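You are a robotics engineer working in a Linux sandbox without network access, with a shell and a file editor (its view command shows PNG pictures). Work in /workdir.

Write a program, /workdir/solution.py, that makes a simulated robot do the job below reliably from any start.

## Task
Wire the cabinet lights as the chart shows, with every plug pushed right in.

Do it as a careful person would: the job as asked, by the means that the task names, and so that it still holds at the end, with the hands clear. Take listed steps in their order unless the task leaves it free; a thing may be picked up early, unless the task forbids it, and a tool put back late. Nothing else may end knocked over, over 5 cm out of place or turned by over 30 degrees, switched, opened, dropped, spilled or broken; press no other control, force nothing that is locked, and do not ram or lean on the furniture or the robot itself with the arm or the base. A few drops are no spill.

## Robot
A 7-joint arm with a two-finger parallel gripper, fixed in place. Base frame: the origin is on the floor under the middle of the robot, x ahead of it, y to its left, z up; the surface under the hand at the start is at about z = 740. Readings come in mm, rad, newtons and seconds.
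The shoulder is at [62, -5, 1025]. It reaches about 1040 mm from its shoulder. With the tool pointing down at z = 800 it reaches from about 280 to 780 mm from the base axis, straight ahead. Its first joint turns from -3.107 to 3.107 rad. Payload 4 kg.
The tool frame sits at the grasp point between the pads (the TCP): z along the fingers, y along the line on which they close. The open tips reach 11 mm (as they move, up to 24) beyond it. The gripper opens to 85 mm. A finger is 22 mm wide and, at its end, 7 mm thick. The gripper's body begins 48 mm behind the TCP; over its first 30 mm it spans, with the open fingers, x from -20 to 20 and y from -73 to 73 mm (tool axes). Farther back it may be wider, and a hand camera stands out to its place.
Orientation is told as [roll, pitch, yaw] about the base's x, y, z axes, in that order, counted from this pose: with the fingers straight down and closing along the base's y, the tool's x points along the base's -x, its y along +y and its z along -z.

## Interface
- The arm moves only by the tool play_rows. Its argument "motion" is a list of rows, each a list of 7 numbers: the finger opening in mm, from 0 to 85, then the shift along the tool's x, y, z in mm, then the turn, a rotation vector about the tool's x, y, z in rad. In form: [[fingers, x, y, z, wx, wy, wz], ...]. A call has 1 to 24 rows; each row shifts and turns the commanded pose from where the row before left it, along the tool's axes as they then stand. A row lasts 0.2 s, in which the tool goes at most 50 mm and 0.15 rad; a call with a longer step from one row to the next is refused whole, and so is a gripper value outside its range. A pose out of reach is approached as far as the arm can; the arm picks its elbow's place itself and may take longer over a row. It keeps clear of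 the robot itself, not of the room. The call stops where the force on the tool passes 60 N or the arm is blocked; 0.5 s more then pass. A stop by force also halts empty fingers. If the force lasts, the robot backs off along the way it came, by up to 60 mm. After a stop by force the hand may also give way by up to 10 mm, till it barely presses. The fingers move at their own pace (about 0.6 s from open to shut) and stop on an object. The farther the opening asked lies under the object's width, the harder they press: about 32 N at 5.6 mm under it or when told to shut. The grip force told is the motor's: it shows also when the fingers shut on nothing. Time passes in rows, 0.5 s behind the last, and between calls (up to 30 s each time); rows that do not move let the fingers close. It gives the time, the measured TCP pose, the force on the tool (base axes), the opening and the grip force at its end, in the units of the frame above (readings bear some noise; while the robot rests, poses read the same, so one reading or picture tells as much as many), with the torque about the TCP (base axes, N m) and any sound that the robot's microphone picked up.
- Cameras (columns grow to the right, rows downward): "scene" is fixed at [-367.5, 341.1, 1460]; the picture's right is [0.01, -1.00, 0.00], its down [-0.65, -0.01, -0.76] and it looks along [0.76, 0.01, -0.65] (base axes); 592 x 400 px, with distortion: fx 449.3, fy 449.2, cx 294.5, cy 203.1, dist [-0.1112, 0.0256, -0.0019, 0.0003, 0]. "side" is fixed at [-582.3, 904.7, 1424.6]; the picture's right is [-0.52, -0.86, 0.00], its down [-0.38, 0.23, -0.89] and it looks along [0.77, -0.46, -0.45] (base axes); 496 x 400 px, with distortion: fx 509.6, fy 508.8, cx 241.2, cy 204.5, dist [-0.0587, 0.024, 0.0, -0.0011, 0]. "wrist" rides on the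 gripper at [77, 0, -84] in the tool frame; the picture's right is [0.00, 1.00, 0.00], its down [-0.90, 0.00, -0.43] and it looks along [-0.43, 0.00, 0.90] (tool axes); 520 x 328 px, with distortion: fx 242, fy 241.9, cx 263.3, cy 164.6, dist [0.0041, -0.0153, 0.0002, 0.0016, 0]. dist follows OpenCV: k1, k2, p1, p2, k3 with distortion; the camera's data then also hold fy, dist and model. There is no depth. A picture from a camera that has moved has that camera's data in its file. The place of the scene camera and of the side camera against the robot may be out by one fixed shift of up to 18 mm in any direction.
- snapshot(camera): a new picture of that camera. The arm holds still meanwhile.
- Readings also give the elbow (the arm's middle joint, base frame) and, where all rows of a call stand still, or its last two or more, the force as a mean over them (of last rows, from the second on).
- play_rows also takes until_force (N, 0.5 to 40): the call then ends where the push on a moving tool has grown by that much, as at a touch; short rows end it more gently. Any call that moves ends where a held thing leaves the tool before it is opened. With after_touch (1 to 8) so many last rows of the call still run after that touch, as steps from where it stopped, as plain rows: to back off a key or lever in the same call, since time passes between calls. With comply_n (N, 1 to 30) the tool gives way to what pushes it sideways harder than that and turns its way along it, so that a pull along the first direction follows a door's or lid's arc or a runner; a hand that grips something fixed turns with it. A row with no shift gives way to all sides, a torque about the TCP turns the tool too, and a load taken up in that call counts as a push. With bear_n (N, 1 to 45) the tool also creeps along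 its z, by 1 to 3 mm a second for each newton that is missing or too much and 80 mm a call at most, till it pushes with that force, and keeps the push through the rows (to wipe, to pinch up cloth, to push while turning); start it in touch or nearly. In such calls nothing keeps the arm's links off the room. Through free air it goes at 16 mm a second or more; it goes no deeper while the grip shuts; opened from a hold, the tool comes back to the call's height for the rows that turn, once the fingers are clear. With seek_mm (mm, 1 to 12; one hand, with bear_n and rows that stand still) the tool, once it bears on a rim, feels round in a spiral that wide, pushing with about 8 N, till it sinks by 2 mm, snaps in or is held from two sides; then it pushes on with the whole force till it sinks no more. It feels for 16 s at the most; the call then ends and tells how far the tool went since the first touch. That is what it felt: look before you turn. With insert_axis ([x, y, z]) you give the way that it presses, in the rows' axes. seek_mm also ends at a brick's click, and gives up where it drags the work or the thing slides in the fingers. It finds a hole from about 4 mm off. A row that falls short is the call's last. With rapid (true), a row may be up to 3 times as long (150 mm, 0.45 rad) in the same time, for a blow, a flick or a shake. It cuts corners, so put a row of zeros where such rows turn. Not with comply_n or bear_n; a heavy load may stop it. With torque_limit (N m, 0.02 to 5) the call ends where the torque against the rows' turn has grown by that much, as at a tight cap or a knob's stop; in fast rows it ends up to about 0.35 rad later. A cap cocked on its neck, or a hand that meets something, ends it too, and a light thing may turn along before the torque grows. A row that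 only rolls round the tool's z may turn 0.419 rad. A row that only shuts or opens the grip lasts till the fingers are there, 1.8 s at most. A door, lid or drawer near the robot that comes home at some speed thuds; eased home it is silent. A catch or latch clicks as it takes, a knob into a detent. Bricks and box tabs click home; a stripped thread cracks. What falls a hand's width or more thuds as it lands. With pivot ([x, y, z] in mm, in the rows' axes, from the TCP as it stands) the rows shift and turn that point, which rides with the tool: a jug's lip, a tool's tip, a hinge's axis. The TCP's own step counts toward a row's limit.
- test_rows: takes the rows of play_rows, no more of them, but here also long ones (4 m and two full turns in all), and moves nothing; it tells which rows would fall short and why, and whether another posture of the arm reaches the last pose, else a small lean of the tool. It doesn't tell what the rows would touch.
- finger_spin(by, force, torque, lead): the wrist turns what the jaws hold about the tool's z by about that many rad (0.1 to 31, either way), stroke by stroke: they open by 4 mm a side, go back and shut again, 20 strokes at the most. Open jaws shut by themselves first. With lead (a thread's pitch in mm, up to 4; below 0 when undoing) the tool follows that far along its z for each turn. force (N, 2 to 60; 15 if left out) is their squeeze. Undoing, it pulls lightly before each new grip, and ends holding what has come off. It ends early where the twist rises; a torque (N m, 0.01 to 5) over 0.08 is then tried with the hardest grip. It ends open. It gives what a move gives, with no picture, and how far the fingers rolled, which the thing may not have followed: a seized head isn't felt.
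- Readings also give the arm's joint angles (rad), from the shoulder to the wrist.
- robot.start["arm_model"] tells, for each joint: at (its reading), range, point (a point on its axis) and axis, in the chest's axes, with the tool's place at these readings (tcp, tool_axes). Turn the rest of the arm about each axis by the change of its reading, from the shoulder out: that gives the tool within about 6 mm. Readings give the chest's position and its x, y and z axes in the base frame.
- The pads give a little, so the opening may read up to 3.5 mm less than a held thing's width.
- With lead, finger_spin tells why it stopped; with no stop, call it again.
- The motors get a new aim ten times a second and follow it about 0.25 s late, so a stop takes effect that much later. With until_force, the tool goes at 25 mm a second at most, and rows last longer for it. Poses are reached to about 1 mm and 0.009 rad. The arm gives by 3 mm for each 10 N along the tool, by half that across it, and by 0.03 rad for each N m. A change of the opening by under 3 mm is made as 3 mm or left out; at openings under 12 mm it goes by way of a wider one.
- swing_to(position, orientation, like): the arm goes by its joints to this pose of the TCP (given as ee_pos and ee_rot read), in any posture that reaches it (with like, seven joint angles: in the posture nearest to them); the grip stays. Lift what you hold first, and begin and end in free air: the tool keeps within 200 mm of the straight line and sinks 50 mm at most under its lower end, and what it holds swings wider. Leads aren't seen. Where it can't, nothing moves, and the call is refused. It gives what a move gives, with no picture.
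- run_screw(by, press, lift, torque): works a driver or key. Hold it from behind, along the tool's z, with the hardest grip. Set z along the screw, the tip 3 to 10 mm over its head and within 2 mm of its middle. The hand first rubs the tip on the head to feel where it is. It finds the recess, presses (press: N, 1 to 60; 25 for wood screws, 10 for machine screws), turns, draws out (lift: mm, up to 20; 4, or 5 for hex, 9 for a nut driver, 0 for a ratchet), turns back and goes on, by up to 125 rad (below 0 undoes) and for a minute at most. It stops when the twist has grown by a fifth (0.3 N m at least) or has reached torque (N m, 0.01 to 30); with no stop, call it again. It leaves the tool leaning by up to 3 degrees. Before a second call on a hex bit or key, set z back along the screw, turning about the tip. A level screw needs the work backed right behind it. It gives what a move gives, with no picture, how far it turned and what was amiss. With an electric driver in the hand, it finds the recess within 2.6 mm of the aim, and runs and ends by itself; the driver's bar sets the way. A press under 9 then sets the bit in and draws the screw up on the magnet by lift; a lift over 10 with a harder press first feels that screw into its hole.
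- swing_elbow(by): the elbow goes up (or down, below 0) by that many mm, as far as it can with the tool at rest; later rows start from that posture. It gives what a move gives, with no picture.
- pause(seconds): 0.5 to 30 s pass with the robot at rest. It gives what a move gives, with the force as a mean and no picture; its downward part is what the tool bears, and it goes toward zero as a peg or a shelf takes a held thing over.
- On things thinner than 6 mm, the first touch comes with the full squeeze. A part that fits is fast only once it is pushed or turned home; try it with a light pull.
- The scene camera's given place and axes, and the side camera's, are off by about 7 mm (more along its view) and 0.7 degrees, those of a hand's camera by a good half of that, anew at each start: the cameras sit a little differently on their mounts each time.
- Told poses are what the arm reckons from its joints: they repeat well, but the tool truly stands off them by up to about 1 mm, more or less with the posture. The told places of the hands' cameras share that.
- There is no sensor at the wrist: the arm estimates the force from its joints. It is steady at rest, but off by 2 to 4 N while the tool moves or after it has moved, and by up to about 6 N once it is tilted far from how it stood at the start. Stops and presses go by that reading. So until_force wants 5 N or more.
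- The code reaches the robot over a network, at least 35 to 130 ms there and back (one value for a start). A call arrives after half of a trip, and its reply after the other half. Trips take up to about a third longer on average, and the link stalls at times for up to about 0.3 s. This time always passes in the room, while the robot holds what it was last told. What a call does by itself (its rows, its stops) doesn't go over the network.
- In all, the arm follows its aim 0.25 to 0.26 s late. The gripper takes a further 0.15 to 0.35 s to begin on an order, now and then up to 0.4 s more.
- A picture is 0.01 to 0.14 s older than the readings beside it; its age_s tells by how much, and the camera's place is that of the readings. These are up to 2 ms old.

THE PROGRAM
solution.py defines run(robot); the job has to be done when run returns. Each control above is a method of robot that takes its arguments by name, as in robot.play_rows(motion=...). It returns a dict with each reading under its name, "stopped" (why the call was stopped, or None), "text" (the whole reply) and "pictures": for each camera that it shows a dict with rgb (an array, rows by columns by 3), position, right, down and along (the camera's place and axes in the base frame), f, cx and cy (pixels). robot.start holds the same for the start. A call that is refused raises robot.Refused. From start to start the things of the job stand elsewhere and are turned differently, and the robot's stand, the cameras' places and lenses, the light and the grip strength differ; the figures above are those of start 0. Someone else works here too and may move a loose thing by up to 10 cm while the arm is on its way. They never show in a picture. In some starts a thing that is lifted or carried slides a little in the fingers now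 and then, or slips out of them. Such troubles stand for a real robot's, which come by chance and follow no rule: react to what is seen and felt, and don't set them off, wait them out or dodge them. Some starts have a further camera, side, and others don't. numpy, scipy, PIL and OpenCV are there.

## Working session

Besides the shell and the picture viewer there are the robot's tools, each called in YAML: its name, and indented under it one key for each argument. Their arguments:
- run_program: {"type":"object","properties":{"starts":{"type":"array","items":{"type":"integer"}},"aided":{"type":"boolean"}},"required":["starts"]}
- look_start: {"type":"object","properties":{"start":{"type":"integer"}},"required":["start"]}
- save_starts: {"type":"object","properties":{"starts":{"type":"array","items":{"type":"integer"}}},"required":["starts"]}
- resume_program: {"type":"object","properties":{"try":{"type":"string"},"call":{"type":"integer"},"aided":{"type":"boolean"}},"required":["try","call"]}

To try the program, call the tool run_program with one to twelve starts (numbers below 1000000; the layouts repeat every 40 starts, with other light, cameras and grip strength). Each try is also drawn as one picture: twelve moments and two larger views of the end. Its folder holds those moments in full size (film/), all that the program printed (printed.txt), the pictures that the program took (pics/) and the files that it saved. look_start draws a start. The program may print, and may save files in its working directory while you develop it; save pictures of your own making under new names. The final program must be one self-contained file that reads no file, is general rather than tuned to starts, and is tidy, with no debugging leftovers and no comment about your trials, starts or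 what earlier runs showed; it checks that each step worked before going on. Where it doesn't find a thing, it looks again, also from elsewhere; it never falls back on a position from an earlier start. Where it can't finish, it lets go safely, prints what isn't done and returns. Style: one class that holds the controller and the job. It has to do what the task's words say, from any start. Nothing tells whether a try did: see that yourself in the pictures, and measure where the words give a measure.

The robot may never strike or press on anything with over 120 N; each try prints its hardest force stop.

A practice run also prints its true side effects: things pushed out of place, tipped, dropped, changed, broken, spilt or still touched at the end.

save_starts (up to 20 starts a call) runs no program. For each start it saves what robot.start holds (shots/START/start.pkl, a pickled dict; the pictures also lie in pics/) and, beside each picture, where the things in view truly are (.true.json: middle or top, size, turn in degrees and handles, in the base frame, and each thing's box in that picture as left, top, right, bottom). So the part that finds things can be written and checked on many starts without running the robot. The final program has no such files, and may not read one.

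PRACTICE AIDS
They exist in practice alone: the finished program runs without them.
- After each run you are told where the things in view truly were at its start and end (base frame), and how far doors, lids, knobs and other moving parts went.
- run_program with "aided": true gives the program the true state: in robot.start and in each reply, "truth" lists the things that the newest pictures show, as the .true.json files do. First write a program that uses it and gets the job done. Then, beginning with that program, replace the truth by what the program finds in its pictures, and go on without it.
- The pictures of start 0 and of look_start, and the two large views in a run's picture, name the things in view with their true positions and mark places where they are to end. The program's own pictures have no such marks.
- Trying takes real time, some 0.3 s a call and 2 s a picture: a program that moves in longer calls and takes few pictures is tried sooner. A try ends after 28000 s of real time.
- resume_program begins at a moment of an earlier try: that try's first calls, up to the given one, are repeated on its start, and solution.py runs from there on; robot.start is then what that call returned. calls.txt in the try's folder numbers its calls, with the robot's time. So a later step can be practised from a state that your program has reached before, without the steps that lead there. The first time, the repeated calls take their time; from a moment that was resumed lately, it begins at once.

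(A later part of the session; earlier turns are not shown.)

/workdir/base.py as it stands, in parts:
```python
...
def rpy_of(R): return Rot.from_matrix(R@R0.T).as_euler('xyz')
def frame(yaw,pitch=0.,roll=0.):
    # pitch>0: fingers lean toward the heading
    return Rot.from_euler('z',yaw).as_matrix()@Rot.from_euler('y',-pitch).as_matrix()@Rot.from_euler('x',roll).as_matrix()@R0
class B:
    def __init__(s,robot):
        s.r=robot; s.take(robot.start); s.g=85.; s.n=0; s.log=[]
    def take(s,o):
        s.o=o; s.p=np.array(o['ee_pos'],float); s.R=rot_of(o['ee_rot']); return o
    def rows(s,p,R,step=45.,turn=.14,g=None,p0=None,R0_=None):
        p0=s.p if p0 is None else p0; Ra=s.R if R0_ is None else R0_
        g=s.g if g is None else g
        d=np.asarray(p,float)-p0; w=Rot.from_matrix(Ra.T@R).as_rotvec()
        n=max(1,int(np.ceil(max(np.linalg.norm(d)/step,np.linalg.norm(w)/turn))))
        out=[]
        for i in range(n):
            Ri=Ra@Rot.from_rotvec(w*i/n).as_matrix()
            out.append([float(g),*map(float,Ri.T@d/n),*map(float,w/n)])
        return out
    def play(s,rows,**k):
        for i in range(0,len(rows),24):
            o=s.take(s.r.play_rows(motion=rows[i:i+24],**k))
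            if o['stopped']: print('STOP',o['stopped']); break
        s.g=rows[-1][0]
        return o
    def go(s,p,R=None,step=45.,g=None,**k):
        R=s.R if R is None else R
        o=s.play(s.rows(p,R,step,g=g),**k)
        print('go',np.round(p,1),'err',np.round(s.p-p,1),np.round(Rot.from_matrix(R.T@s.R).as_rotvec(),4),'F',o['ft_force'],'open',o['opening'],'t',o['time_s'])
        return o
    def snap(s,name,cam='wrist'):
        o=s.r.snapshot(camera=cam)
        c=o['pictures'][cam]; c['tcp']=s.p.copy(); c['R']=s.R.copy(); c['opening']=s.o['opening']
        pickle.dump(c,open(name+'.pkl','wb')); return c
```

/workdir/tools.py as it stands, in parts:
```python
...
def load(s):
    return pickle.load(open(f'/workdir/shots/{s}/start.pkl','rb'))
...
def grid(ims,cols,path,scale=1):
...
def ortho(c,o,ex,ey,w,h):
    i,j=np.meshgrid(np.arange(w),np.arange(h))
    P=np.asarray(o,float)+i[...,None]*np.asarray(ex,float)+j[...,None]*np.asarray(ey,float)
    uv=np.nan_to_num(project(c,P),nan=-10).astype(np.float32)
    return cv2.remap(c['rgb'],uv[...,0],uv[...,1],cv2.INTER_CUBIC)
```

View /workdir/tmp/a.png

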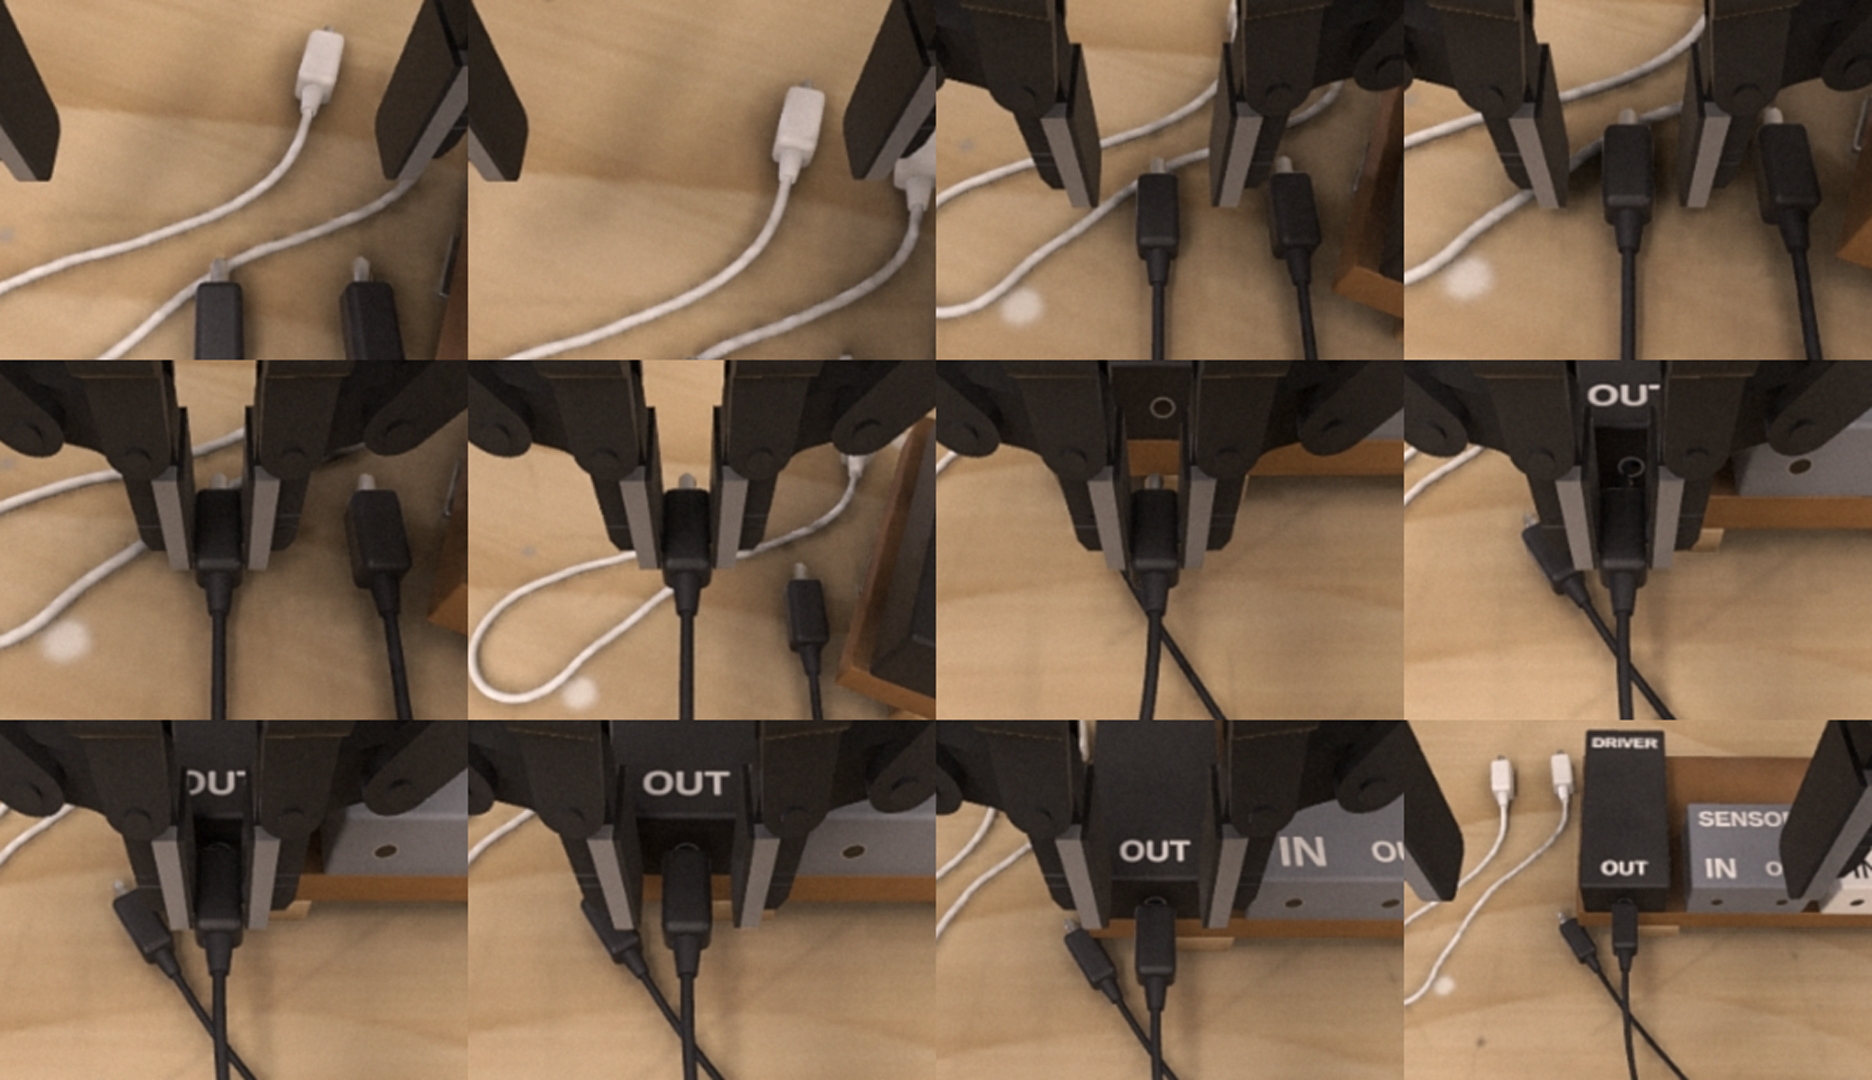

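View /workdir/tmp/b.png

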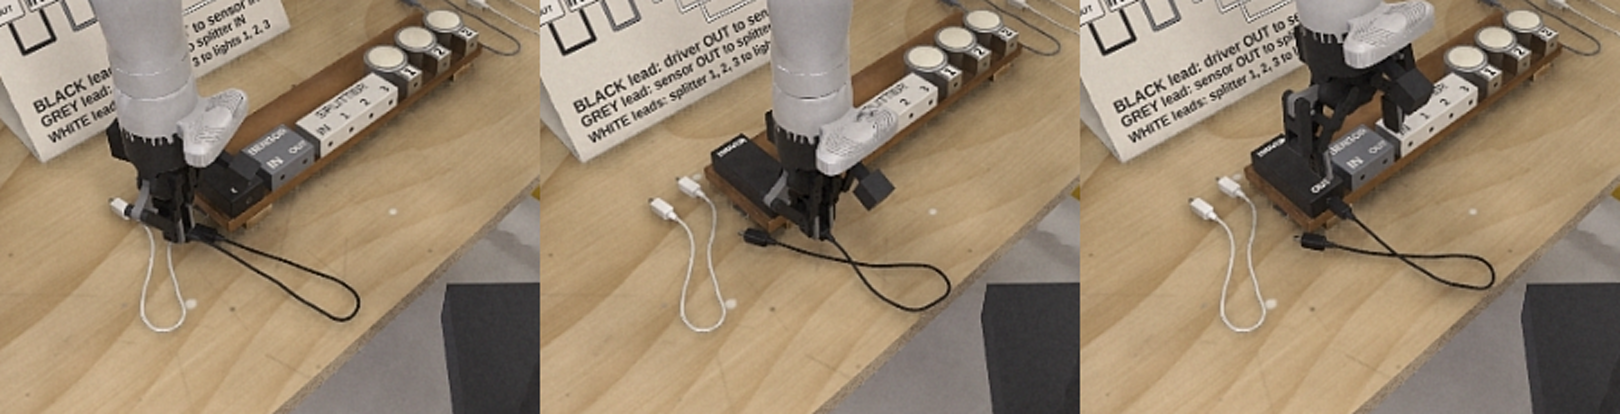

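```bash
cd /workdir; grep -v -e chest -e elbow -e allow runs/005_start0/printed.txt | cut -c1-420 | head -62
```

```text
go [187. 499. 900.] err [-0.2  0.1  0.6] [-0.005  -0.002  -0.0012] F [-0.5, 0.7, 0.3] open 85.1 t 3.1
[0.923, 0.724, -0.693, 1.466, 0.485, 1.122, 2.627]
go [202.  536.1 790. ] err [ 0.4 -0.8 -0.3] [ 0.005   0.003  -0.0012] F [0.2, 1.7, 0.4] open 85.1 t 4.4
go [213.2 563.9 790. ] err [ 0.3  0.2 -0.3] [-0.003   0.004  -0.0002] F [-0.6, 0.9, 0.4] open 85.1 t 5.4
go [187. 499. 790.] err [ 0.2  0.3 -0.2] [-0.     -0.002  -0.0002] F [-0.4, 2.2, -0.9] open 31.7 t 7.7
go [187. 499. 768.] err [-0.6  0.3 -1.1] [-0.     -0.002  -0.0012] F [-1.5, 1.2, -0.5] open 31.7 t 8.9
STOP stopped in row 3: the force on the tool changed by as much as was asked; the commanded pose now lies on the row's line, as far along as the tool got
go [187. 499. 755.] err [ 0.   0.8 11.6] [-0.002  -0.002  -0.0002] F [-1.5, 1.5, 1.4] open 31.7 t 10.2
time_s: 10.2
ee_pos: [187.0, 499.8, 766.6]
ee_rot: [0.002, -0.002, 1.187]
ft_force: [-1.5, 1.5, 1.4]
moment: [0.05, -0.43, 0.04]
opening: 31.7
gripper_force: 0.1
joint angles: [0.986, 0.911, -0.571, 1.585, 0.618, 0.829, 2.52]
stopped in row 3: the force on the tool changed by as much as was asked; the commanded pose now lies on the row's line, as far along as the tool got
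go [187.  499.8 769.6] err [-0.2 -0.6 -0.5] [-0.     -0.002  -0.0002] F [-0.8, 1.2, 0.0] open 31.7 t 10.9
time_s: 12.1
ee_pos: [186.4, 499.4, 769.4]
ee_rot: [-0.007, 0.0, 1.187]
ft_force: [-1.1, 1.6, -0.1]
mean force: [-0.9, 1.54, 0.2]
moment: [-0.25, -0.32, -0.06]
opening: 13.9
gripper_force: 31.4
joint angles: [0.993, 0.906, -0.569, 1.583, 0.616, 0.84, 2.515]
go [186.4 499.4 819.4] err [0.8 0.2 0.9] [-0.002   0.002   0.0008] F [0.3, 1.3, -1.2] open 13.9 t 13.5
[{'name': 'black light lead', 'centre': [163.0, 388.0, 757.0], 'corners': [[178.0, 479.0, 798.0], [115.0, 327.0, 745.0], [145.0, 313.0, 742.0], [220.0, 462.0, 747.0]], 'top_z': 798.0}, {'name': 'black light plug', 'centre': [186.0, 500.0, 798.0], 'size': [14.0, 14.0, 48.0], 'yaw': -22.0, 'tilt': 90, 'foot_top_z': [791.0, 805.0]}, {'name': 'black light plug', 'centre': [228.0, 482.0, 747.0], 'size': [14.0, 14.0, 48.0]
go [203.5 397.5 808.5] err [-0.2 -0.2 -0.6] [ 0.     -0.004   0.0004] F [0.1, 1.8, 0.2] open 13.9 t 15.8
STOP stopped in row 17: the force on the tool changed by as much as was asked; the commanded pose now lies on the row's line, as far along as the tool got
go [228.2 422.2 808.5] err [-5.8 -5.9 -1.5] [ 0.      0.002  -0.0016] F [-1.2, 2.1, -0.8] open 13.9 t 19.8
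time_s: 19.8
ee_pos: [222.4, 416.3, 807.0]
ee_rot: [0.0, 0.002, 0.787]
ft_force: [-1.2, 2.1, -0.8]
moment: [-0.25, -0.34, 0.03]
opening: 13.9
gripper_force: 31.7
joint angles: [0.85, 0.716, -0.525, 1.813, 0.501, 0.75, 2.285]
stopped in row 17: the force on the tool changed by as much as was asked; the commanded pose now lies on the row's line, as far along as the tool got
[{'name': 'black light lead', 'centre': [184.0, 330.0, 752.0], 'corners': [[211.0, 428.0, 747.0], [159.0, 255.0, 742.0], [189.0, 253.0, 742.0], [211.0, 428.0, 747.0]], 'top_z': 785.0}, {'name': 'black light plug', 'centre': [222.0, 416.0, 785.0], 'size': [14.0, 14.0, 48.0], 'yaw': -45.0, 'tilt': 90, 'foot_top_z': [778.0, 792.0]}, {'name': 'black light plug', 'centre': [216.0, 449.0, 747.0], 'size': [14.0, 14.0, 48.0]
STOP stopped in row 4: it sank and bears again, or is held from two sides; the commanded pose is now the measured one
time_s: 25.6
ee_pos: [229.5, 420.0, 812.8]
ee_rot: [-0.004, 0.094, 0.791]
ft_force: [-1.9, 1.0, -0.9]
mean force: [-7.34, -5.78, 1.28]
moment: [-0.19, -0.25, 0.04]
opening: 13.9
gripper_force: 32.1
joint angles: [0.806, 0.771, -0.572, 1.691, 0.447, 0.908, 2.372]
the tool went since the first touch: [7.2, 3.3, 5.9]
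stopped in row 4: it sank and bears again, or is held from two sides; the commanded pose is now the measured one
[{'name': 'black light lead', 'centre': [186.0, 332.0, 755.0], 'corners': [[211.0, 428.0, 747.0], [157.0, 259.0, 743.0], [191.0, 257.0, 742.0], [211.0, 428.0, 747.0]], 'top_z': 793.0}, {'name': 'black light plug', 'centre': [228.0, 418.0, 791.0], 'size': [14.0, 14.0, 48.0], 'yaw': -45.0, 'tilt': 85, 'foot_top_z': [782.0, 800.0]}, {'name': 'black light plug', 'centre': [216.0, 449.0, 747.0], 'size': [14.0, 14.0, 48.0]
time_s: 27.0
ee_pos: [229.6, 420.0, 812.9]
ee_rot: [-0.004, 0.094, 0.791]
ft_force: [-0.6, 1.2, -0.1]
mean force: [-0.87, 1.18, -0.2]
moment: [-0.23, -0.19, 0.04]
opening: 26.1
```

```bash
cd /workdir
python3 - <<'E'
import re
s=open('/workdir/base.py').read()
s=s.replace("s.r=robot; s.take(robot.start);","s.r=robot; s.take(robot.start); s.cp=s.p.copy(); s.cR=s.R.copy();")
s=s.replace("p0=s.p if p0 is None else p0; Ra=s.R if","p0=s.cp if p0 is None else p0; Ra=s.cR if")
s=s.replace("""            if o['stopped']: print('STOP',o['stopped']); break
""","""            if o['stopped']: print('STOP',o['stopped']); s.cp=s.p.copy(); s.cR=s.R.copy(); break
            for r in rows[i:i+24]:
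                s.cp=s.cp+s.cR@np.array(r[1:4]); s.cR=s.cR@Rot.from_rotvec(r[4:]).as_matrix()
""")
s=s.replace("R=s.R if R is None else R","R=s.cR if R is None else R")
s=s.replace("'t',o['time_s'])","'t',o['time_s'],'q',np.round(o['joint angles'],2).tolist())")
s+='''    def swing(s,p,R,like=None):
        k={} if like is None else {'like':list(map(float,like))}
        o=s.take(s.r.swing_to(position=list(map(float,p)),orientation=list(map(float,rpy_of(R))),**k))
        s.cp=np.array(p,float); s.cR=R
        print('swing',np.round(s.p-p,1),o['stopped'],o['joint angles'],o['time_s']); return o
    def tr(s,word,cam='scene'):
        o=s.r.snapshot(camera=cam)
        print([(t['centre'],t.get('yaw'),t.get('tilt')) for t in o.get('truth',[]) if word in t['name'] and 'plug' in t['name']])
'''
open('/workdir/base.py','w').write(s)
E
cat base.py - > solution.py <<'E'
def run(robot):
    b=B(robot)
    z=np.array([0,0,1.])
    H=lambda a:np.array([np.cos(a),np.sin(a),0])
    yaw=np.radians(42); u=H(yaw)
    P=np.array([708,213,0.])
    b.swing(P+z*900,frame(yaw),like=[0.3,.9,0,1.0,0,1.2,-2.7])
    b.go(P+z*790,frame(yaw),g=32)
    b.go(P+z*765.5,frame(yaw),step=10)
    b.play([[0,0,0,0,0,0,0]])
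    yaw=np.radians(45); u=H(yaw); v=H(yaw+np.pi/2)
    k=0
    for h in (100,200,300,400):
        b.go(P-u*h*.3+z*(765+h),frame(yaw),step=20); b.snap('s%d'%k,'side'); b.snap('w%d'%k);k+=1; b.tr('grey')
    S=np.array([237.5,427.5,790.5])-v*87
    Q=S-u*90; Q[2]=0
    for h in (400,300,200,100,45):
        b.go(Q+z*(765+h),frame(yaw),step=20); b.snap('s%d'%k,'side'); b.snap('w%d'%k); k+=1; b.tr('grey')
    b.go(S-u*35+z*19,frame(yaw),step=10); b.snap('s%d'%k,'side'); b.snap('w%d'%k); k+=1; b.tr('grey')
    for d in (26,24,22,20,18,16,14,12,10,8,6):
        o=b.go(S-u*d+z*19,frame(yaw)); 
        o=b.r.pause(seconds=.5); print('   ',d,round(-(b.p-S)@u,1),np.round([np.dot(o['ft_force'],a) for a in (u,v,z)],1),o['moment'],o.get('sound'),[l for l in b.o['text'].split('\n') if 'sound' in l or 'click' in l])
        if d in (22,18,14,10,6): b.snap('i%d'%d); b.tr('grey','wrist')
        if np.linalg.norm(o['ft_force'])>40: break
    b.play([[26,0,0,0,0,0,0]])
    b.go(b.p+z*30,step=15); b.snap('w%d'%k);k+=1
    b.go(b.p+z*70-u*40,g=85); b.snap('w%d'%k)
E
```

```text
(no output)
```

run_program:
  starts: [0]
  aided: true

```text
start 0: the program ran to its end; ended at 64 s after 82 calls; force stops 0; side effects: none; picture: runs/006_start0/film.png
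truly, at the start (base frame, mm): black light lead middle [165.0, 384.0, 743.0]; black light plug middle [187.0, 499.0, 747.0], turned -22.0 degrees; black light plug middle [228.0, 482.0, 747.0], turned -22.0 degrees; grey light lead middle [638.0, 120.0, 743.0]; grey light plug middle [708.0, 213.0, 747.0], turned -48.0 degrees; grey light plug middle [737.0, 180.0, 747.0], turned -48.0 degrees; white light lead middle [185.0, 526.0, 743.0]; white light plug middle [264.0, 583.0, 747.0], turned -38.0 degrees; white light plug middle [299.0, 557.0, 747.0], turned -38.0 degrees; white light lead middle [638.0, 8.0, 743.0]; white light plug middle [700.0, 106.0, 747.0], turned -43.0 degrees; white light plug middle [732.0, 76.0, 747.0], turned -43.0 degrees; white light lead middle [777.0, -72.0, 743.0]; white light plug middle [827.0, 33.0, 747.0], turned -37.0 degrees; white light plug middle [863.0, 6.0, 747.0], turned -37.0 degrees; wiring chart middle [557.0, 614.0, 873.0], turned -46.0 degrees
truly, at the end (base frame, mm): black light lead middle [165.0, 384.0, 743.0]; black light plug middle [187.0, 499.0, 747.0], turned -22.0 degrees; black light plug middle [228.0, 482.0, 747.0], turned -22.0 degrees; grey light lead middle [213.0, 370.0, 746.0]; grey light plug middle [276.0, 288.0, 749.0], turned -167.0 degrees; grey light plug middle [252.0, 254.0, 747.0], turned -149.0 degrees; white light lead middle [185.0, 526.0, 743.0]; white light plug middle [264.0, 583.0, 747.0], turned -38.0 degrees; white light plug middle [299.0, 557.0, 747.0], turned -38.0 degrees; white light lead middle [638.0, 8.0, 743.0]; white light plug middle [700.0, 106.0, 747.0], turned -43.0 degrees; white light plug middle [732.0, 76.0, 747.0], turned -43.0 degrees; white light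 lead middle [777.0, -72.0, 743.0]; white light plug middle [827.0, 33.0, 747.0], turned -37.0 degrees; white light plug middle [863.0, 6.0, 747.0], turned -37.0 degrees
9 t 42.6 q [1.56, 0.38, 1.1, 1.23, -0.34, 1.72, -2.9]
    22 1.8 [-1.2  1.5 -1.2] [0.08, -0.46, -0.13] None []
[([333.0, 329.0, 1132.0], -45.0, 90), ([248.0, 249.0, 763.0], 140.0, 12)]
go [284.9 351.8 809.5] err [ 50.  -21.5 340.6] [ 0.004  -0.002  -0.0016] F [-0.6, 1.0, -1.3] open 13.9 t 44.5 q [1.55, 0.39, 1.09, 1.22, -0.34, 1.73, -2.9]
    20 -0.1 [ 0.5  1.2 -1.3] [-0.06, -0.2, 0.03] None []
go [286.3 353.3 809.5] err [ 50.4 -21.4 341. ] [ 0.004  -0.002  -0.0016] F [-1.0, -0.1, -1.6] open 13.9 t 46.4 q [1.54, 0.39, 1.09, 1.21, -0.35, 1.73, -2.9]
    18 -2.5 [-0.7  0.4 -1.5] [0.21, -0.07, -0.02] None []
[([336.0, 332.0, 1133.0], -45.0, 90), ([252.0, 252.0, 763.0], 140.0, 12)]
go [287.7 354.7 809.5] err [ 49.9 -21.8 340.8] [ 0.004  -0.002  -0.0016] F [-0.1, 1.2, -0.4] open 13.9 t 48.4 q [1.54, 0.4, 1.09, 1.21, -0.35, 1.73, -2.9]
    16 -3.9 [ 0.6  0.8 -0.3] [0.03, -0.1, -0.07] None []
go [289.1 356.1 809.5] err [ 50.2 -21.8 341. ] [ 0.004  -0.002  -0.0016] F [-0.8, 1.8, -0.7] open 13.9 t 50.2 q [1.53, 0.4, 1.09, 1.2, -0.36, 1.74, -2.9]
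    14 -6.1 [ 0.5  1.9 -0.7] [-0.03, -0.26, 0.09] None []
[([339.0, 334.0, 1133.0], -45.0, 90), ([256.0, 254.0, 763.0], 140.0, 11)]
go [290.5 357.5 809.5] err [ 50.  -21.4 341.1] [ 0.004  -0.002  -0.0016] F [-1.0, 1.2, -0.7] open 13.9 t 52.1 q [1.52, 0.41, 1.09, 1.19, -0.36, 1.74, -2.89]
    12 -8.2 [ 0.3  1.3 -0.9] [-0.1, -0.05, 0.07] None []
go [291.9 358.9 809.5] err [ 50.  -21.4 341.4] [ 0.004  -0.002  -0.0016] F [-0.6, 0.1, -0.1] open 13.9 t 53.9 q [1.52, 0.41, 1.08, 1.18, -0.37, 1.74, -2.89]
    10 -10.2 [-0.4  0.5 -0.2] [0.08, -0.22, 0.02] None []
[([342.0, 337.0, 1133.0], -45.0, 90), ([259.0, 257.0, 763.0], 140.0, 12)]
go [293.4 360.3 809.5] err [ 49.9 -21.6 341.1] [ 0.004  -0.002  -0.0016] F [-0.6, 1.7, 0.3] open 13.9 t 55.8 q [1.51, 0.42, 1.08, 1.18, -0.37, 1.74, -2.89]
    8 -12.0 [0.7 1.7 0.4] [-0.14, -0.22, -0.03] None []
go [294.8 361.7 809.5] err [ 50.9 -21.  340.9] [ 0.004  -0.002  -0.0016] F [-0.6, 1.5, 0.0] open 13.9 t 57.6 q [1.5, 0.43, 1.08, 1.17, -0.38, 1.75, -2.89]
    6 -15.1 [0.7 1.4 0.2] [-0.16, -0.26, -0.07] None []
[([345.0, 340.0, 1133.0], -45.0, 90), ([263.0, 259.0, 763.0], 140.0, 12)]
go [ 345.4  340.6 1180.7] err [12.4 -7.2 70.2] [-0.002  -0.019  -0.0016] F [-0.1, 0.6, -0.1] open 26.1 t 63.0 q [1.07, 0.41, 0.52, 0.7, -0.23, 2.06, -3.06]
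go [ 329.5  305.1 1320.9] err [ 27.2  26.5 -67.6] [ 0.002  -0.031   0.0004] F [-0.3, 1.0, 0.0] open 85.1 t 64.3 q [1.08, 0.39, 0.52, 0.71, -0.22, 2.04, -3.06]
```

```bash
cd /workdir; d=$(ls -d runs/* | tail -1); cut -c1-200 $d/printed.txt | head -50; python3 -c "
from tools import *
import glob
d=sorted(glob.glob('runs/*'))[-1]+'/'
ims=[pickle.load(open(d+'s%d.pkl'%n,'rb'))['rgb'][:330,130:380] for n in range(10)]
grid(ims,5,'tmp/b.png',1.4)
"
```

```text
swing [ 0.  -0.1 -0.3] None [0.422, 1.073, 0.426, 0.578, -0.37, 1.534, -2.599] 15.1
go [708. 213. 790.] err [-0.5 -0.1 -0.1] [0.002 0.    0.002] F [-1.2, 1.3, -0.3] open 31.7 t 16.4 q [0.44, 1.16, 0.41, 0.76, -0.39, 1.28, -2.57]
go [708.  213.  765.5] err [ 0.2 -0.2 -0.8] [0.002 0.001 0.002] F [-0.1, 1.7, 0.5] open 31.7 t 17.5 q [0.44, 1.19, 0.4, 0.77, -0.39, 1.24, -2.56]
go [686.8 191.8 865. ] err [ 0.2 -0.2  0.6] [-0.002  -0.002  -0.0016] F [-0.6, 1.3, -0.2] open 13.9 t 20.8 q [0.44, 1.0, 0.41, 0.86, -0.36, 1.34, -2.48]
[([687.0, 191.0, 847.0], -45.0, 90), ([737.0, 180.0, 747.0], -48.0, 90)]
go [665.6 170.6 965. ] err [-0.4  0.   0.3] [-0.002  -0.002  -0.0016] F [-0.3, 0.3, -0.6] open 13.9 t 22.8 q [0.43, 0.86, 0.43, 0.83, -0.32, 1.51, -2.47]
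[([665.0, 171.0, 948.0], -45.0, 90), ([742.0, 173.0, 747.0], -129.0, 90)]
go [ 644.4  149.4 1065. ] err [-0.8 -0.3  1.1] [-0.002  -0.004  -0.0016] F [-0.1, 1.0, -0.1] open 13.9 t 24.7 q [0.39, 0.77, 0.44, 0.67, -0.31, 1.74, -2.47]
[([644.0, 149.0, 1048.0], -45.0, 90), ([742.0, 174.0, 754.0], -154.0, 58)]
go [ 623.1  128.1 1165. ] err [ 0.9  1.2 -6.9] [-0.002  -0.006  -0.0016] F [-0.1, 2.1, -0.9] open 13.9 t 27.2 q [0.22, 0.79, -0.01, 0.29, 0.0, 2.06, -2.58]
[([624.0, 129.0, 1140.0], -45.0, 90), ([539.0, 57.0, 768.0], 139.0, 7)]
go [ 235.4  302.3 1165. ] err [ 50.3 -21.9  -8.3] [ 0.003  -0.003  -0.0016] F [-0.3, 1.5, -0.2] open 13.9 t 32.3 q [1.84, 0.16, 1.15, 1.42, -0.14, 1.66, -3.06]
[([286.0, 281.0, 1139.0], -45.0, 90), ([238.0, 241.0, 764.0], 142.0, 5)]
go [ 235.4  302.3 1065. ] err [ 50.3 -21.8  85.7] [ 0.003  -0.002  -0.0016] F [0.5, 0.9, 0.5] open 13.9 t 33.2 q [1.83, 0.16, 1.15, 1.43, -0.14, 1.64, -3.06]
[([285.0, 280.0, 1133.0], -45.0, 90), ([238.0, 241.0, 764.0], 142.0, 5)]
go [235.4 302.3 965. ] err [ 50.3 -21.8 185.7] [ 0.003  -0.002  -0.0016] F [0.3, 1.0, 0.4] open 13.9 t 34.2 q [1.84, 0.16, 1.15, 1.44, -0.14, 1.64, -3.06]
[([285.0, 280.0, 1133.0], -45.0, 90), ([238.0, 241.0, 764.0], 142.0, 5)]
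go [235.4 302.3 865. ] err [ 50.3 -21.8 285.7] [ 0.003  -0.002  -0.0016] F [0.2, 0.9, 0.8] open 13.9 t 35.2 q [1.84, 0.16, 1.15, 1.44, -0.14, 1.64, -3.06]
[([285.0, 280.0, 1133.0], -45.0, 90), ([238.0, 241.0, 764.0], 142.0, 5)]
go [235.4 302.3 810. ] err [ 50.3 -21.8 340.7] [ 0.003  -0.002  -0.0016] F [0.3, 0.9, 0.6] open 13.9 t 36.1 q [1.84, 0.16, 1.15, 1.44, -0.14, 1.64, -3.06]
[([285.0, 280.0, 1133.0], -45.0, 90), ([238.0, 241.0, 764.0], 142.0, 5)]
go [274.3 341.2 809.5] err [ 50.  -21.7 340.4] [ 0.003  -0.002  -0.0016] F [-0.3, 0.8, 0.6] open 13.9 t 38.1 q [1.61, 0.34, 1.11, 1.27, -0.31, 1.7, -2.92]
[([324.0, 320.0, 1132.0], -45.0, 90), ([243.0, 245.0, 763.0], 142.0, 11)]
go [280.6 347.6 809.5] err [ 50.7 -21.4 340.5] [ 0.004  -0.002   0.0004] F [-0.8, -0.4, -0.6] open 13.9 t 39.0 q [1.57, 0.37, 1.1, 1.24, -0.33, 1.72, -2.91]
    26 5.3 [-0.8  0.2 -0.5] [0.28, -0.21, -0.09] None []
go [282.  349.  809.5] err [ 50.2 -21.8 340.3] [ 0.003  -0.002  -0.0016] F [-0.8, 0.4, -0.4] open 13.9 t 40.8 q [1.57, 0.37, 1.1, 1.24, -0.33, 1.72, -2.91]
    24 4.0 [-0.4  0.8 -0.1] [0.07, -0.39, -0.18] None []
go [283.5 350.4 809.5] err [ 50.1 -21.6 340.6] [ 0.004  -0.002   0.0004] F [-1.9, 0.4, -1.2] open 13.9 t 42.6 q [1.56, 0.38, 1.1, 1.23, -0.34, 1.72, -2.9]
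    22 1.8 [-1.2  1.5 -1.2] [0.08, -0.46, -0.13] None []
[([333.0, 329.0, 1132.0], -45.0, 90), ([248.0, 249.0, 763.0], 140.0, 12)]
go [284.9 351.8 809.5] err [ 50.  -21.5 340.6] [ 0.004  -0.002  -0.0016] F [-0.6, 1.0, -1.3] open 13.9 t 44.5 q [1.55, 0.39, 1.09, 1.22, -0.34, 1.73, -2.9]
    20 -0.1 [ 0.5  1.2 -1.3] [-0.06, -0.2, 0.03] None []
go [286.3 353.3 809.5] err [ 50.4 -21.4 341. ] [ 0.004  -0.002  -0.0016] F [-1.0, -0.1, -1.6] open 13.9 t 46.4 q [1.54, 0.39, 1.09, 1.21, -0.35, 1.73, -2.9]
    18 -2.5 [-0.7  0.4 -1.5] [0.21, -0.07, -0.02] None []
[([336.0, 332.0, 1133.0], -45.0, 90), ([252.0, 252.0, 763.0], 140.0, 12)]
go [287.7 354.7 809.5] err [ 49.9 -21.8 340.8] [ 0.004  -0.002  -0.0016] F [-0.1, 1.2, -0.4] open 13.9 t 48.4 q [1.54, 0.4, 1.09, 1.21, -0.35, 1.73, -2.9]
    16 -3.9 [ 0.6  0.8 -0.3] [0.03, -0.1, -0.07] None []
go [289.1 356.1 809.5] err [ 50.2 -21.8 341. ] [ 0.004  -0.002  -0.0016] F [-0.8, 1.8, -0.7] open 13.9 t 50.2 q [1.53, 0.4, 1.09, 1.2, -0.36, 1.74, -2.9]
    14 -6.1 [ 0.5  1.9 -0.7] [-0.03, -0.26, 0.09] None []
[([339.0, 334.0, 1133.0], -45.0, 90), ([256.0, 254.0, 763.0], 140.0, 11)]
go [290.5 357.5 809.5] err [ 50.  -21.4 341.1] [ 0.004  -0.002  -0.0016] F [-1.0, 1.2, -0.7] open 13.9 t 52.1 q [1.52, 0.41, 1.09, 1.19, -0.36, 1.74, -2.89]
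    12 -8.2 [ 0.3  1.3 -0.9] [-0.1, -0.05, 0.07] None []
go [291.9 358.9 809.5] err [ 50.  -21.4 341.4] [ 0.004  -0.002  -0.0016] F [-0.6, 0.1, -0.1] open 13.9 t 53.9 q [1.52, 0.41, 1.08, 1.18, -0.37, 1.74, -2.89]
    10 -10.2 [-0.4  0.5 -0.2] [0.08, -0.22, 0.02] None []
[([342.0, 337.0, 1133.0], -45.0, 90), ([259.0, 257.0, 763.0], 140.0, 12)]
go [293.4 360.3 809.5] err [ 49.9 -21.6 341.1] [ 0.004  -0.002  -0.0016] F [-0.6, 1.7, 0.3] open 13.9 t 55.8 q [1.51, 0.42, 1.08, 1.18, -0.37, 1.74, -2.89]
    8 -12.0 [0.7 1.7 0.4] [-0.14, -0.22, -0.03] None []
go [294.8 361.7 809.5] err [ 50.9 -21.  340.9] [ 0.004  -0.002  -0.0016] F [-0.6, 1.5, 0.0] open 13.9 t 57.6 q [1.5, 0.43, 1.08, 1.17, -0.38, 1.75, -2.89]
    6 -15.1 [0.7 1.4 0.2] [-0.16, -0.26, -0.07] None []
[([345.0, 340.0, 1133.0], -45.0, 90), ([263.0, 259.0, 763.0], 140.0, 12)]
```

View /workdir/tmp/b.png

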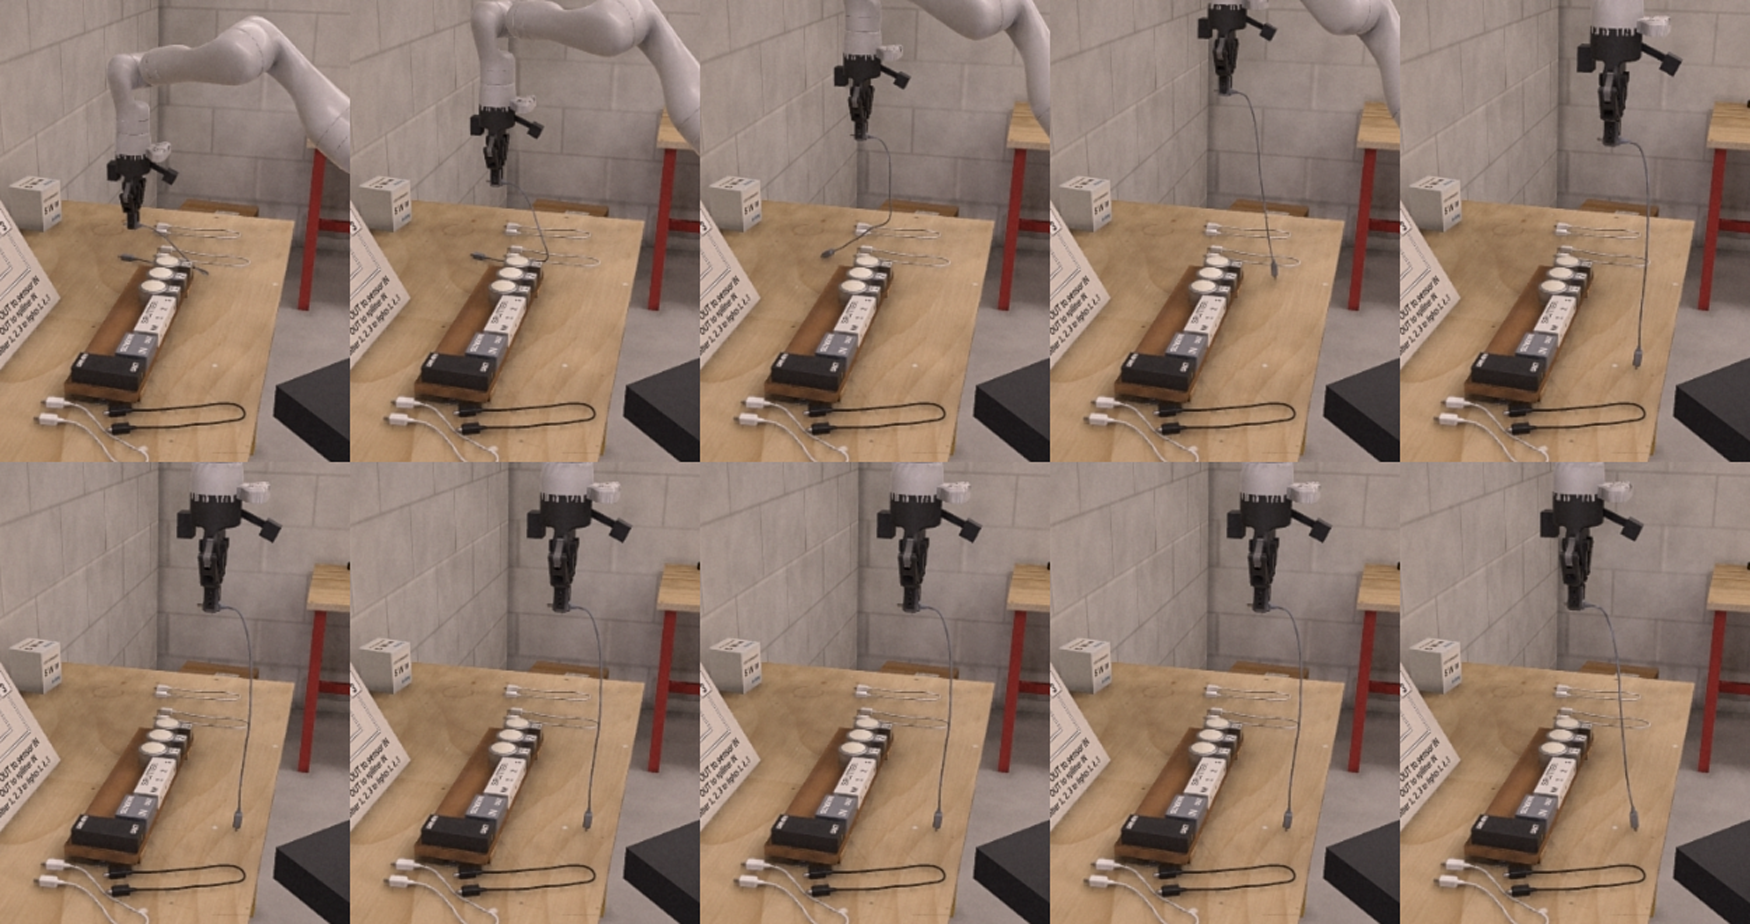

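```bash
cd /workdir
cat > boardtest.py <<'E'
from tools import *
import time
def features(rgb):
    f=rgb.astype(np.float32)+8
    return np.dstack([np.log(f.mean(2)),(f[...,0]-f[...,2])/f.sum(2)])
def pattern(s,d):
    t=np.zeros(s.shape+(2,),np.float32); t[:]=(-.35,.2)
    t[(s>-28)&(s<441)&(d>0)&(d<120)]=(-.9,.3)
    t[(abs(s)<23)&(d>0)&(d<110)]=(-1.5,0)
    t[(abs(s-69)<33)&(d>0)&(d<55)]=(-.55,-.04)
    t[(abs(s-183)<68)&(d>0)&(d<46)]=(0,0)
    for c in (286,347,408):
        r=np.hypot(s-c,d-55)
        t[(r<28)|((abs(s-c)<13)&(d>0)&(d<55))]=(-.35,0)
        t[r<23]=(0,.04)
    return t
def find(c,px=4.):
    im=cv2.resize(ortho(c,[-300,-900,804],[px/2,0,0],[0,px/2,0],int(2800/px),int(3800/px)),None,fx=.5,fy=.5,interpolation=cv2.INTER_AREA)
    F=features(im); best=[]
    n=int(260/px); j,i=np.mgrid[-n:n+1,-n:n+1]*px
    for a in np.radians(np.arange(-90,136,3)):
        d=i*np.cos(a)+j*np.sin(a)+55; s=i*np.sin(a)-j*np.cos(a)+205
        m=((s>-35)&(s<448)&(d>-8)&(d<112)).astype(np.float32)
        t=pattern(s,d); sc=0
        for k in (0,1):
            g=F[...,k]; w=(t[...,k]-(t[...,k]*m).sum()/m.sum())*m; w/=np.linalg.norm(w)
            var=cv2.filter2D(g*g,-1,m)-cv2.filter2D(g,-1,m)**2/m.sum()
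            sc=sc+cv2.filter2D(g,-1,w)/np.sqrt(np.maximum(var,0)+m.sum()*(.1,.02)[k]**2)/2
        y,x=np.unravel_index(sc.argmax(),sc.shape)
        best.append((float(sc.max()),-300+x*px+px/4,-900+y*px+px/4,a))
    return max(best)
out={}
for s in range(40):
    t=time.time();P=load(s)['pictures']
    r=[find(P[k]) for k in ('scene','side')]
    out[s]=max(r)
    print(s,*['%.2f %4d %4d %3d |'%(a,b,c,np.degrees(d)) for a,b,c,d in r],round(time.time()-t,1),end='\n' if s%2 else '   ')
pickle.dump(out,open('tmp/boards.pkl','wb'))
E
python3 boardtest.py
```

```text
0 0.70  421  313  45 | 0.72  429  329  45 | 5.8   1 0.72  389  509  45 | 0.61  381  513  45 | 5.7
2 0.71  461  349  45 | 0.48  445  357  48 | 5.9   3 0.70  465  361  45 | 0.57  453  349  45 | 6.0
4 0.77  417  393  45 | 0.64  421  413  45 | 5.8   5 0.64  385  529  45 | 0.66  413  465  45 | 5.9
6 0.69  409  341  45 | 0.62  381  373  45 | 5.8   7 0.70  481  -39   0 | 0.66  485  -15   0 | 5.9
8 0.71  473  457  45 | 0.46  409  257  42 | 5.9   9 0.79  433  397  45 | 0.55  429  441  48 | 5.9
10 0.72  501  381  45 | 0.67  517  389  45 | 5.9   11 0.70  493 -111   0 | 0.45  469 -123   3 | 6.0
12 0.72  485  405  45 | 0.65  501  393  45 | 5.9   13 0.70  489  -79   0 | 0.66  481  -39   0 | 5.5
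14 0.75  357  413  45 | 0.71  349  401  45 | 5.9   15 0.69  357  401  45 | 0.64  337  417  45 | 5.8
16 0.71  485  401  45 | 0.49  489  389  45 | 5.9   17 0.72  405  409  45 | 0.53  413  425  48 | 5.8
18 0.56  481  -31   0 | 0.59  485  -31   0 | 6.1   19 0.75  381  489  45 | 0.54  385  497  48 | 5.7
20 0.68  429  389  45 | 0.46  417  437  48 | 5.8   21 0.71  373  445  45 | 0.65  405  437  45 | 5.8
22 0.65  389  437  45 | 0.51  385  453  45 | 6.0   23 0.76  437  509  45 | 0.46  445  501  48 | 6.0
24 0.68  465   29   0 | 0.64  481   37   0 | 5.9   25 0.70  473  437  45 | 0.62  473  417  48 | 5.9
26 0.68  425  457  45 | 0.49  425  509  45 | 6.0   27 0.75  389  481  45 | 0.63  429  465  45 | 5.9
28 0.72  537  429  42 | 0.65  517  449  45 | 5.8   29 0.68  381  457  45 | 0.68  397  433  45 | 5.9
30 0.72  453  505  45 | 0.62  485  489  45 | 6.1   31 0.74  421  329  45 | 0.62  421  365  45 | 5.8
32 0.68  401  453  45 | 0.61  389  433  45 | 5.8   33 0.73  497  325  45 | 0.64  489  341  45 | 5.9
34 0.71  461  361  45 | 0.67  473  361  45 | 6.0   35 0.71  521  461  45 | 0.67  541  437  45 | 5.9
36 0.70  417  477  45 | 0.66  417  489  45 | 5.8   37 0.77  517  409  45 | 0.68  517  369  45 | 5.8
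38 0.77  393  433  45 | 0.64  389  437  45 | 5.9   39 0.70  517  317  45 | 0.65  481  321  45 | 5.6
```

```bash
cd /workdir
cat base.py - > solution.py <<'E'
def run(robot):
    b=B(robot)
    z=np.array([0,0,1.])
    H=lambda a:np.array([np.cos(a),np.sin(a),0])
    T=[t for t in robot.start['truth'] if t['name']=='grey light plug'][0]
    yaw=np.radians(T['yaw']+90);P=np.array(T['centre'],float)*[1,1,0]
    az=np.arctan2(P[1],P[0])
    b.swing(P+z*1000,frame(yaw),like=[az-.3,.6,-.45,1.3,.35-np.pi,-1.3,0])
    o=robot.test_rows(motion=b.rows(P+z*800,frame(yaw),2000,3)); print({k:v for k,v in o.items() if k!='pictures'})
    o=robot.test_rows(motion=b.rows(P*2+z*800,frame(yaw),2000,3)); print({k:v for k,v in o.items() if k!='pictures'})
    b.go(P+z*790,frame(yaw),g=32)
    b.go(P+z*765.5,frame(yaw),step=10)
    b.play([[0,0,0,0,0,0,0]])
    b.go(P+z*1100)
    c=robot.start['pictures']['scene']
    Q=c['position']+c['along']*260+c['down']*30
    zt=c['down']; 
    for k,xt in enumerate((c['along'],c['right'])):
        R=np.array([xt,np.cross(zt,xt),zt]).T
        R=Rot.from_matrix(R).as_matrix()
        b.swing(Q,R,like=b.o['joint angles']); b.snap('g%d'%k,'scene')
    b.play([[30,0,0,0,0,0,0]]);b.snap('g2','scene')
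    xt=c['along'];R=Rot.from_matrix(np.array([xt,np.cross(zt,xt),zt]).T).as_matrix()
    b.swing(Q,R,like=b.o['joint angles']); b.snap('g3','scene')
E
```

```text
(no output)
```

run_program:
  starts: [22]
  aided: true

```text
start 22: the program ran to its end; ended at 37 s after 15 calls; force stops 1, the hardest at 60 N; side effects: none; picture: runs/007_start22/film.png
truly, at the start (base frame, mm): black light lead middle [101.0, 456.0, 743.0]; black light plug middle [143.0, 564.0, 747.0], turned -32.0 degrees; black light plug middle [180.0, 541.0, 747.0], turned -32.0 degrees; grey light lead middle [450.0, 197.0, 743.0]; grey light plug middle [558.0, 240.0, 747.0], turned -79.0 degrees; grey light plug middle [567.0, 197.0, 747.0], turned -79.0 degrees; white light lead middle [93.0, 760.0, 743.0]; white light plug middle [178.0, 840.0, 747.0], turned -58.0 degrees; white light plug middle [202.0, 802.0, 747.0], turned -58.0 degrees; white light lead middle [535.0, 93.0, 743.0]; white light plug middle [622.0, 170.0, 747.0], turned -59.0 degrees; white light plug middle [644.0, 133.0, 747.0], turned -59.0 degrees; white light lead middle [657.0, 105.0, 743.0]; white light plug middle [708.0, 212.0, 747.0], turned -60.0 degrees; white light plug middle [730.0, 174.0, 747.0], turned -60.0 degrees
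truly, at the end (base frame, mm): black light lead middle [101.0, 456.0, 743.0]; black light plug middle [143.0, 564.0, 747.0], turned -32.0 degrees; black light plug middle [180.0, 541.0, 747.0], turned -32.0 degrees; grey light lead middle [450.0, 197.0, 743.0]; grey light plug middle [558.0, 240.0, 747.0], turned -79.0 degrees; grey light plug middle [567.0, 197.0, 747.0], turned -79.0 degrees; white light lead middle [93.0, 760.0, 743.0]; white light plug middle [178.0, 840.0, 747.0], turned -58.0 degrees; white light plug middle [202.0, 802.0, 747.0], turned -58.0 degrees; white light lead middle [535.0, 93.0, 743.0]; white light plug middle [622.0, 170.0, 747.0], turned -59.0 degrees; white light plug middle [644.0, 133.0, 747.0], turned -59.0 degrees; white light lead middle [657.0, 105.0, 743.0]; white light plug middle [708.0, 212.0, 747.0], turned -60.0 degrees; white light plug middle [730.0, 174.0, 747.0], turned -60.0 degrees
': -79.0, 'tilt': 90, 'foot_top_z': [740.0, 754.0]}, {'name': 'white light lead', 'centre': [93.0, 760.0, 743.0], 'corners': [[19.0, 730.0, 742.0], [35.0, 707.0, 742.0], [183.0, 791.0, 747.0], [160.0, 828.0, 747.0]], 'top_z': 747.0}, {'name': 'white light plug', 'centre': [178.0, 840.0, 747.0], 'size': [14.0, 14.0, 48.0], 'yaw': -58.0, 'tilt': 90, 'foot_top_z': [740.0, 754.0]}, {'name': 'white light plug', 'centre': [202.0, 802.0, 747.0], 'size': [14.0, 14.0, 48.0], 'yaw': -58.0, 'tilt': 90, 'foot_top_z': [740.0, 754.0]}, {'name': 'white light lead', 'centre': [535.0, 93.0, 743.0], 'corners': [[460.0, 65.0, 742.0], [475.0, 42.0, 742.0], [626.0, 121.0, 747.0], [603.0, 159.0, 747.0]], 'top_z': 747.0}, {'name': 'white light plug', 'centre': [622.0, 170.0, 747.0], 'size': [14.0, 14.0, 48.0], 'yaw': -59.0, 'tilt': 90, 'foot_top_z': [740.0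, 754.0]}, {'name': 'white light plug', 'centre': [644.0, 133.0, 747.0], 'size': [14.0, 14.0, 48.0], 'yaw': -59.0, 'tilt': 90, 'foot_top_z': [740.0, 754.0]}, {'name': 'white light lead', 'centre': [657.0, 105.0, 743.0], 'corners': [[689.0, 201.0, 747.0], [609.0, 40.0, 742.0], [631.0, 31.0, 742.0], [711.0, 163.0, 747.0]], 'top_z': 747.0}, {'name': 'white light plug', 'centre': [708.0, 212.0, 747.0], 'size': [14.0, 14.0, 48.0], 'yaw': -60.0, 'tilt': 90, 'foot_top_z': [740.0, 754.0]}, {'name': 'white light plug', 'centre': [730.0, 174.0, 747.0], 'size': [14.0, 14.0, 48.0], 'yaw': -60.0, 'tilt': 90, 'foot_top_z': [740.0, 754.0]}, {'name': 'wiring chart', 'centre': [533.0, 571.0, 873.0], 'size': [420.0, 193.0, 265.0], 'yaw': -52.0, 'tilt': 0, 'foot_top_z': [740.0, 1005.0]}]}
go [558. 240. 790.] err [ 2.4 -5.   0.2] [-0.01   0.009  0.002] F [4.2, -5.0, 0.9] open 31.3 t 15.3 q [0.1, 0.95, -0.63, 1.41, -2.54, -0.98, -0.68]
go [558.  240.  765.5] err [ 5.4 -4.5 22.5] [-0.031  -0.0179 -0.0053] F [-6.1, -13.7, 40.2] open 31.3 t 16.4 q [0.08, 0.95, -0.64, 1.44, -2.53, -0.93, -0.68]
STOP stopped in row 1: the force on the tool passed its limit at 60 N (the readings are from after the stop); the commanded pose is now the measured one
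go [ 558.  240. 1100.] err [-0.4  0.9 -0.9] [ 0.007  -0.0019 -0.0011] F [-0.2, 0.5, -0.1] open 0.0 t 20.5 q [0.12, 0.69, -0.79, 0.86, -2.7, -1.7, -0.51]
swing [ 0.1  0.5 -0.5] None [-0.136, 0.024, -0.08, 1.157, -2.347, -1.927, -1.379] 23.8
swing [ 0.2  0.6 -0.3] None [-0.108, 0.024, -0.056, 1.159, -2.342, -1.927, -2.951] 29.9
swing [-0.3  0.3 -0.1] None [-0.124, 0.026, -0.068, 1.155, -2.344, -1.93, -1.382] 36.4
```

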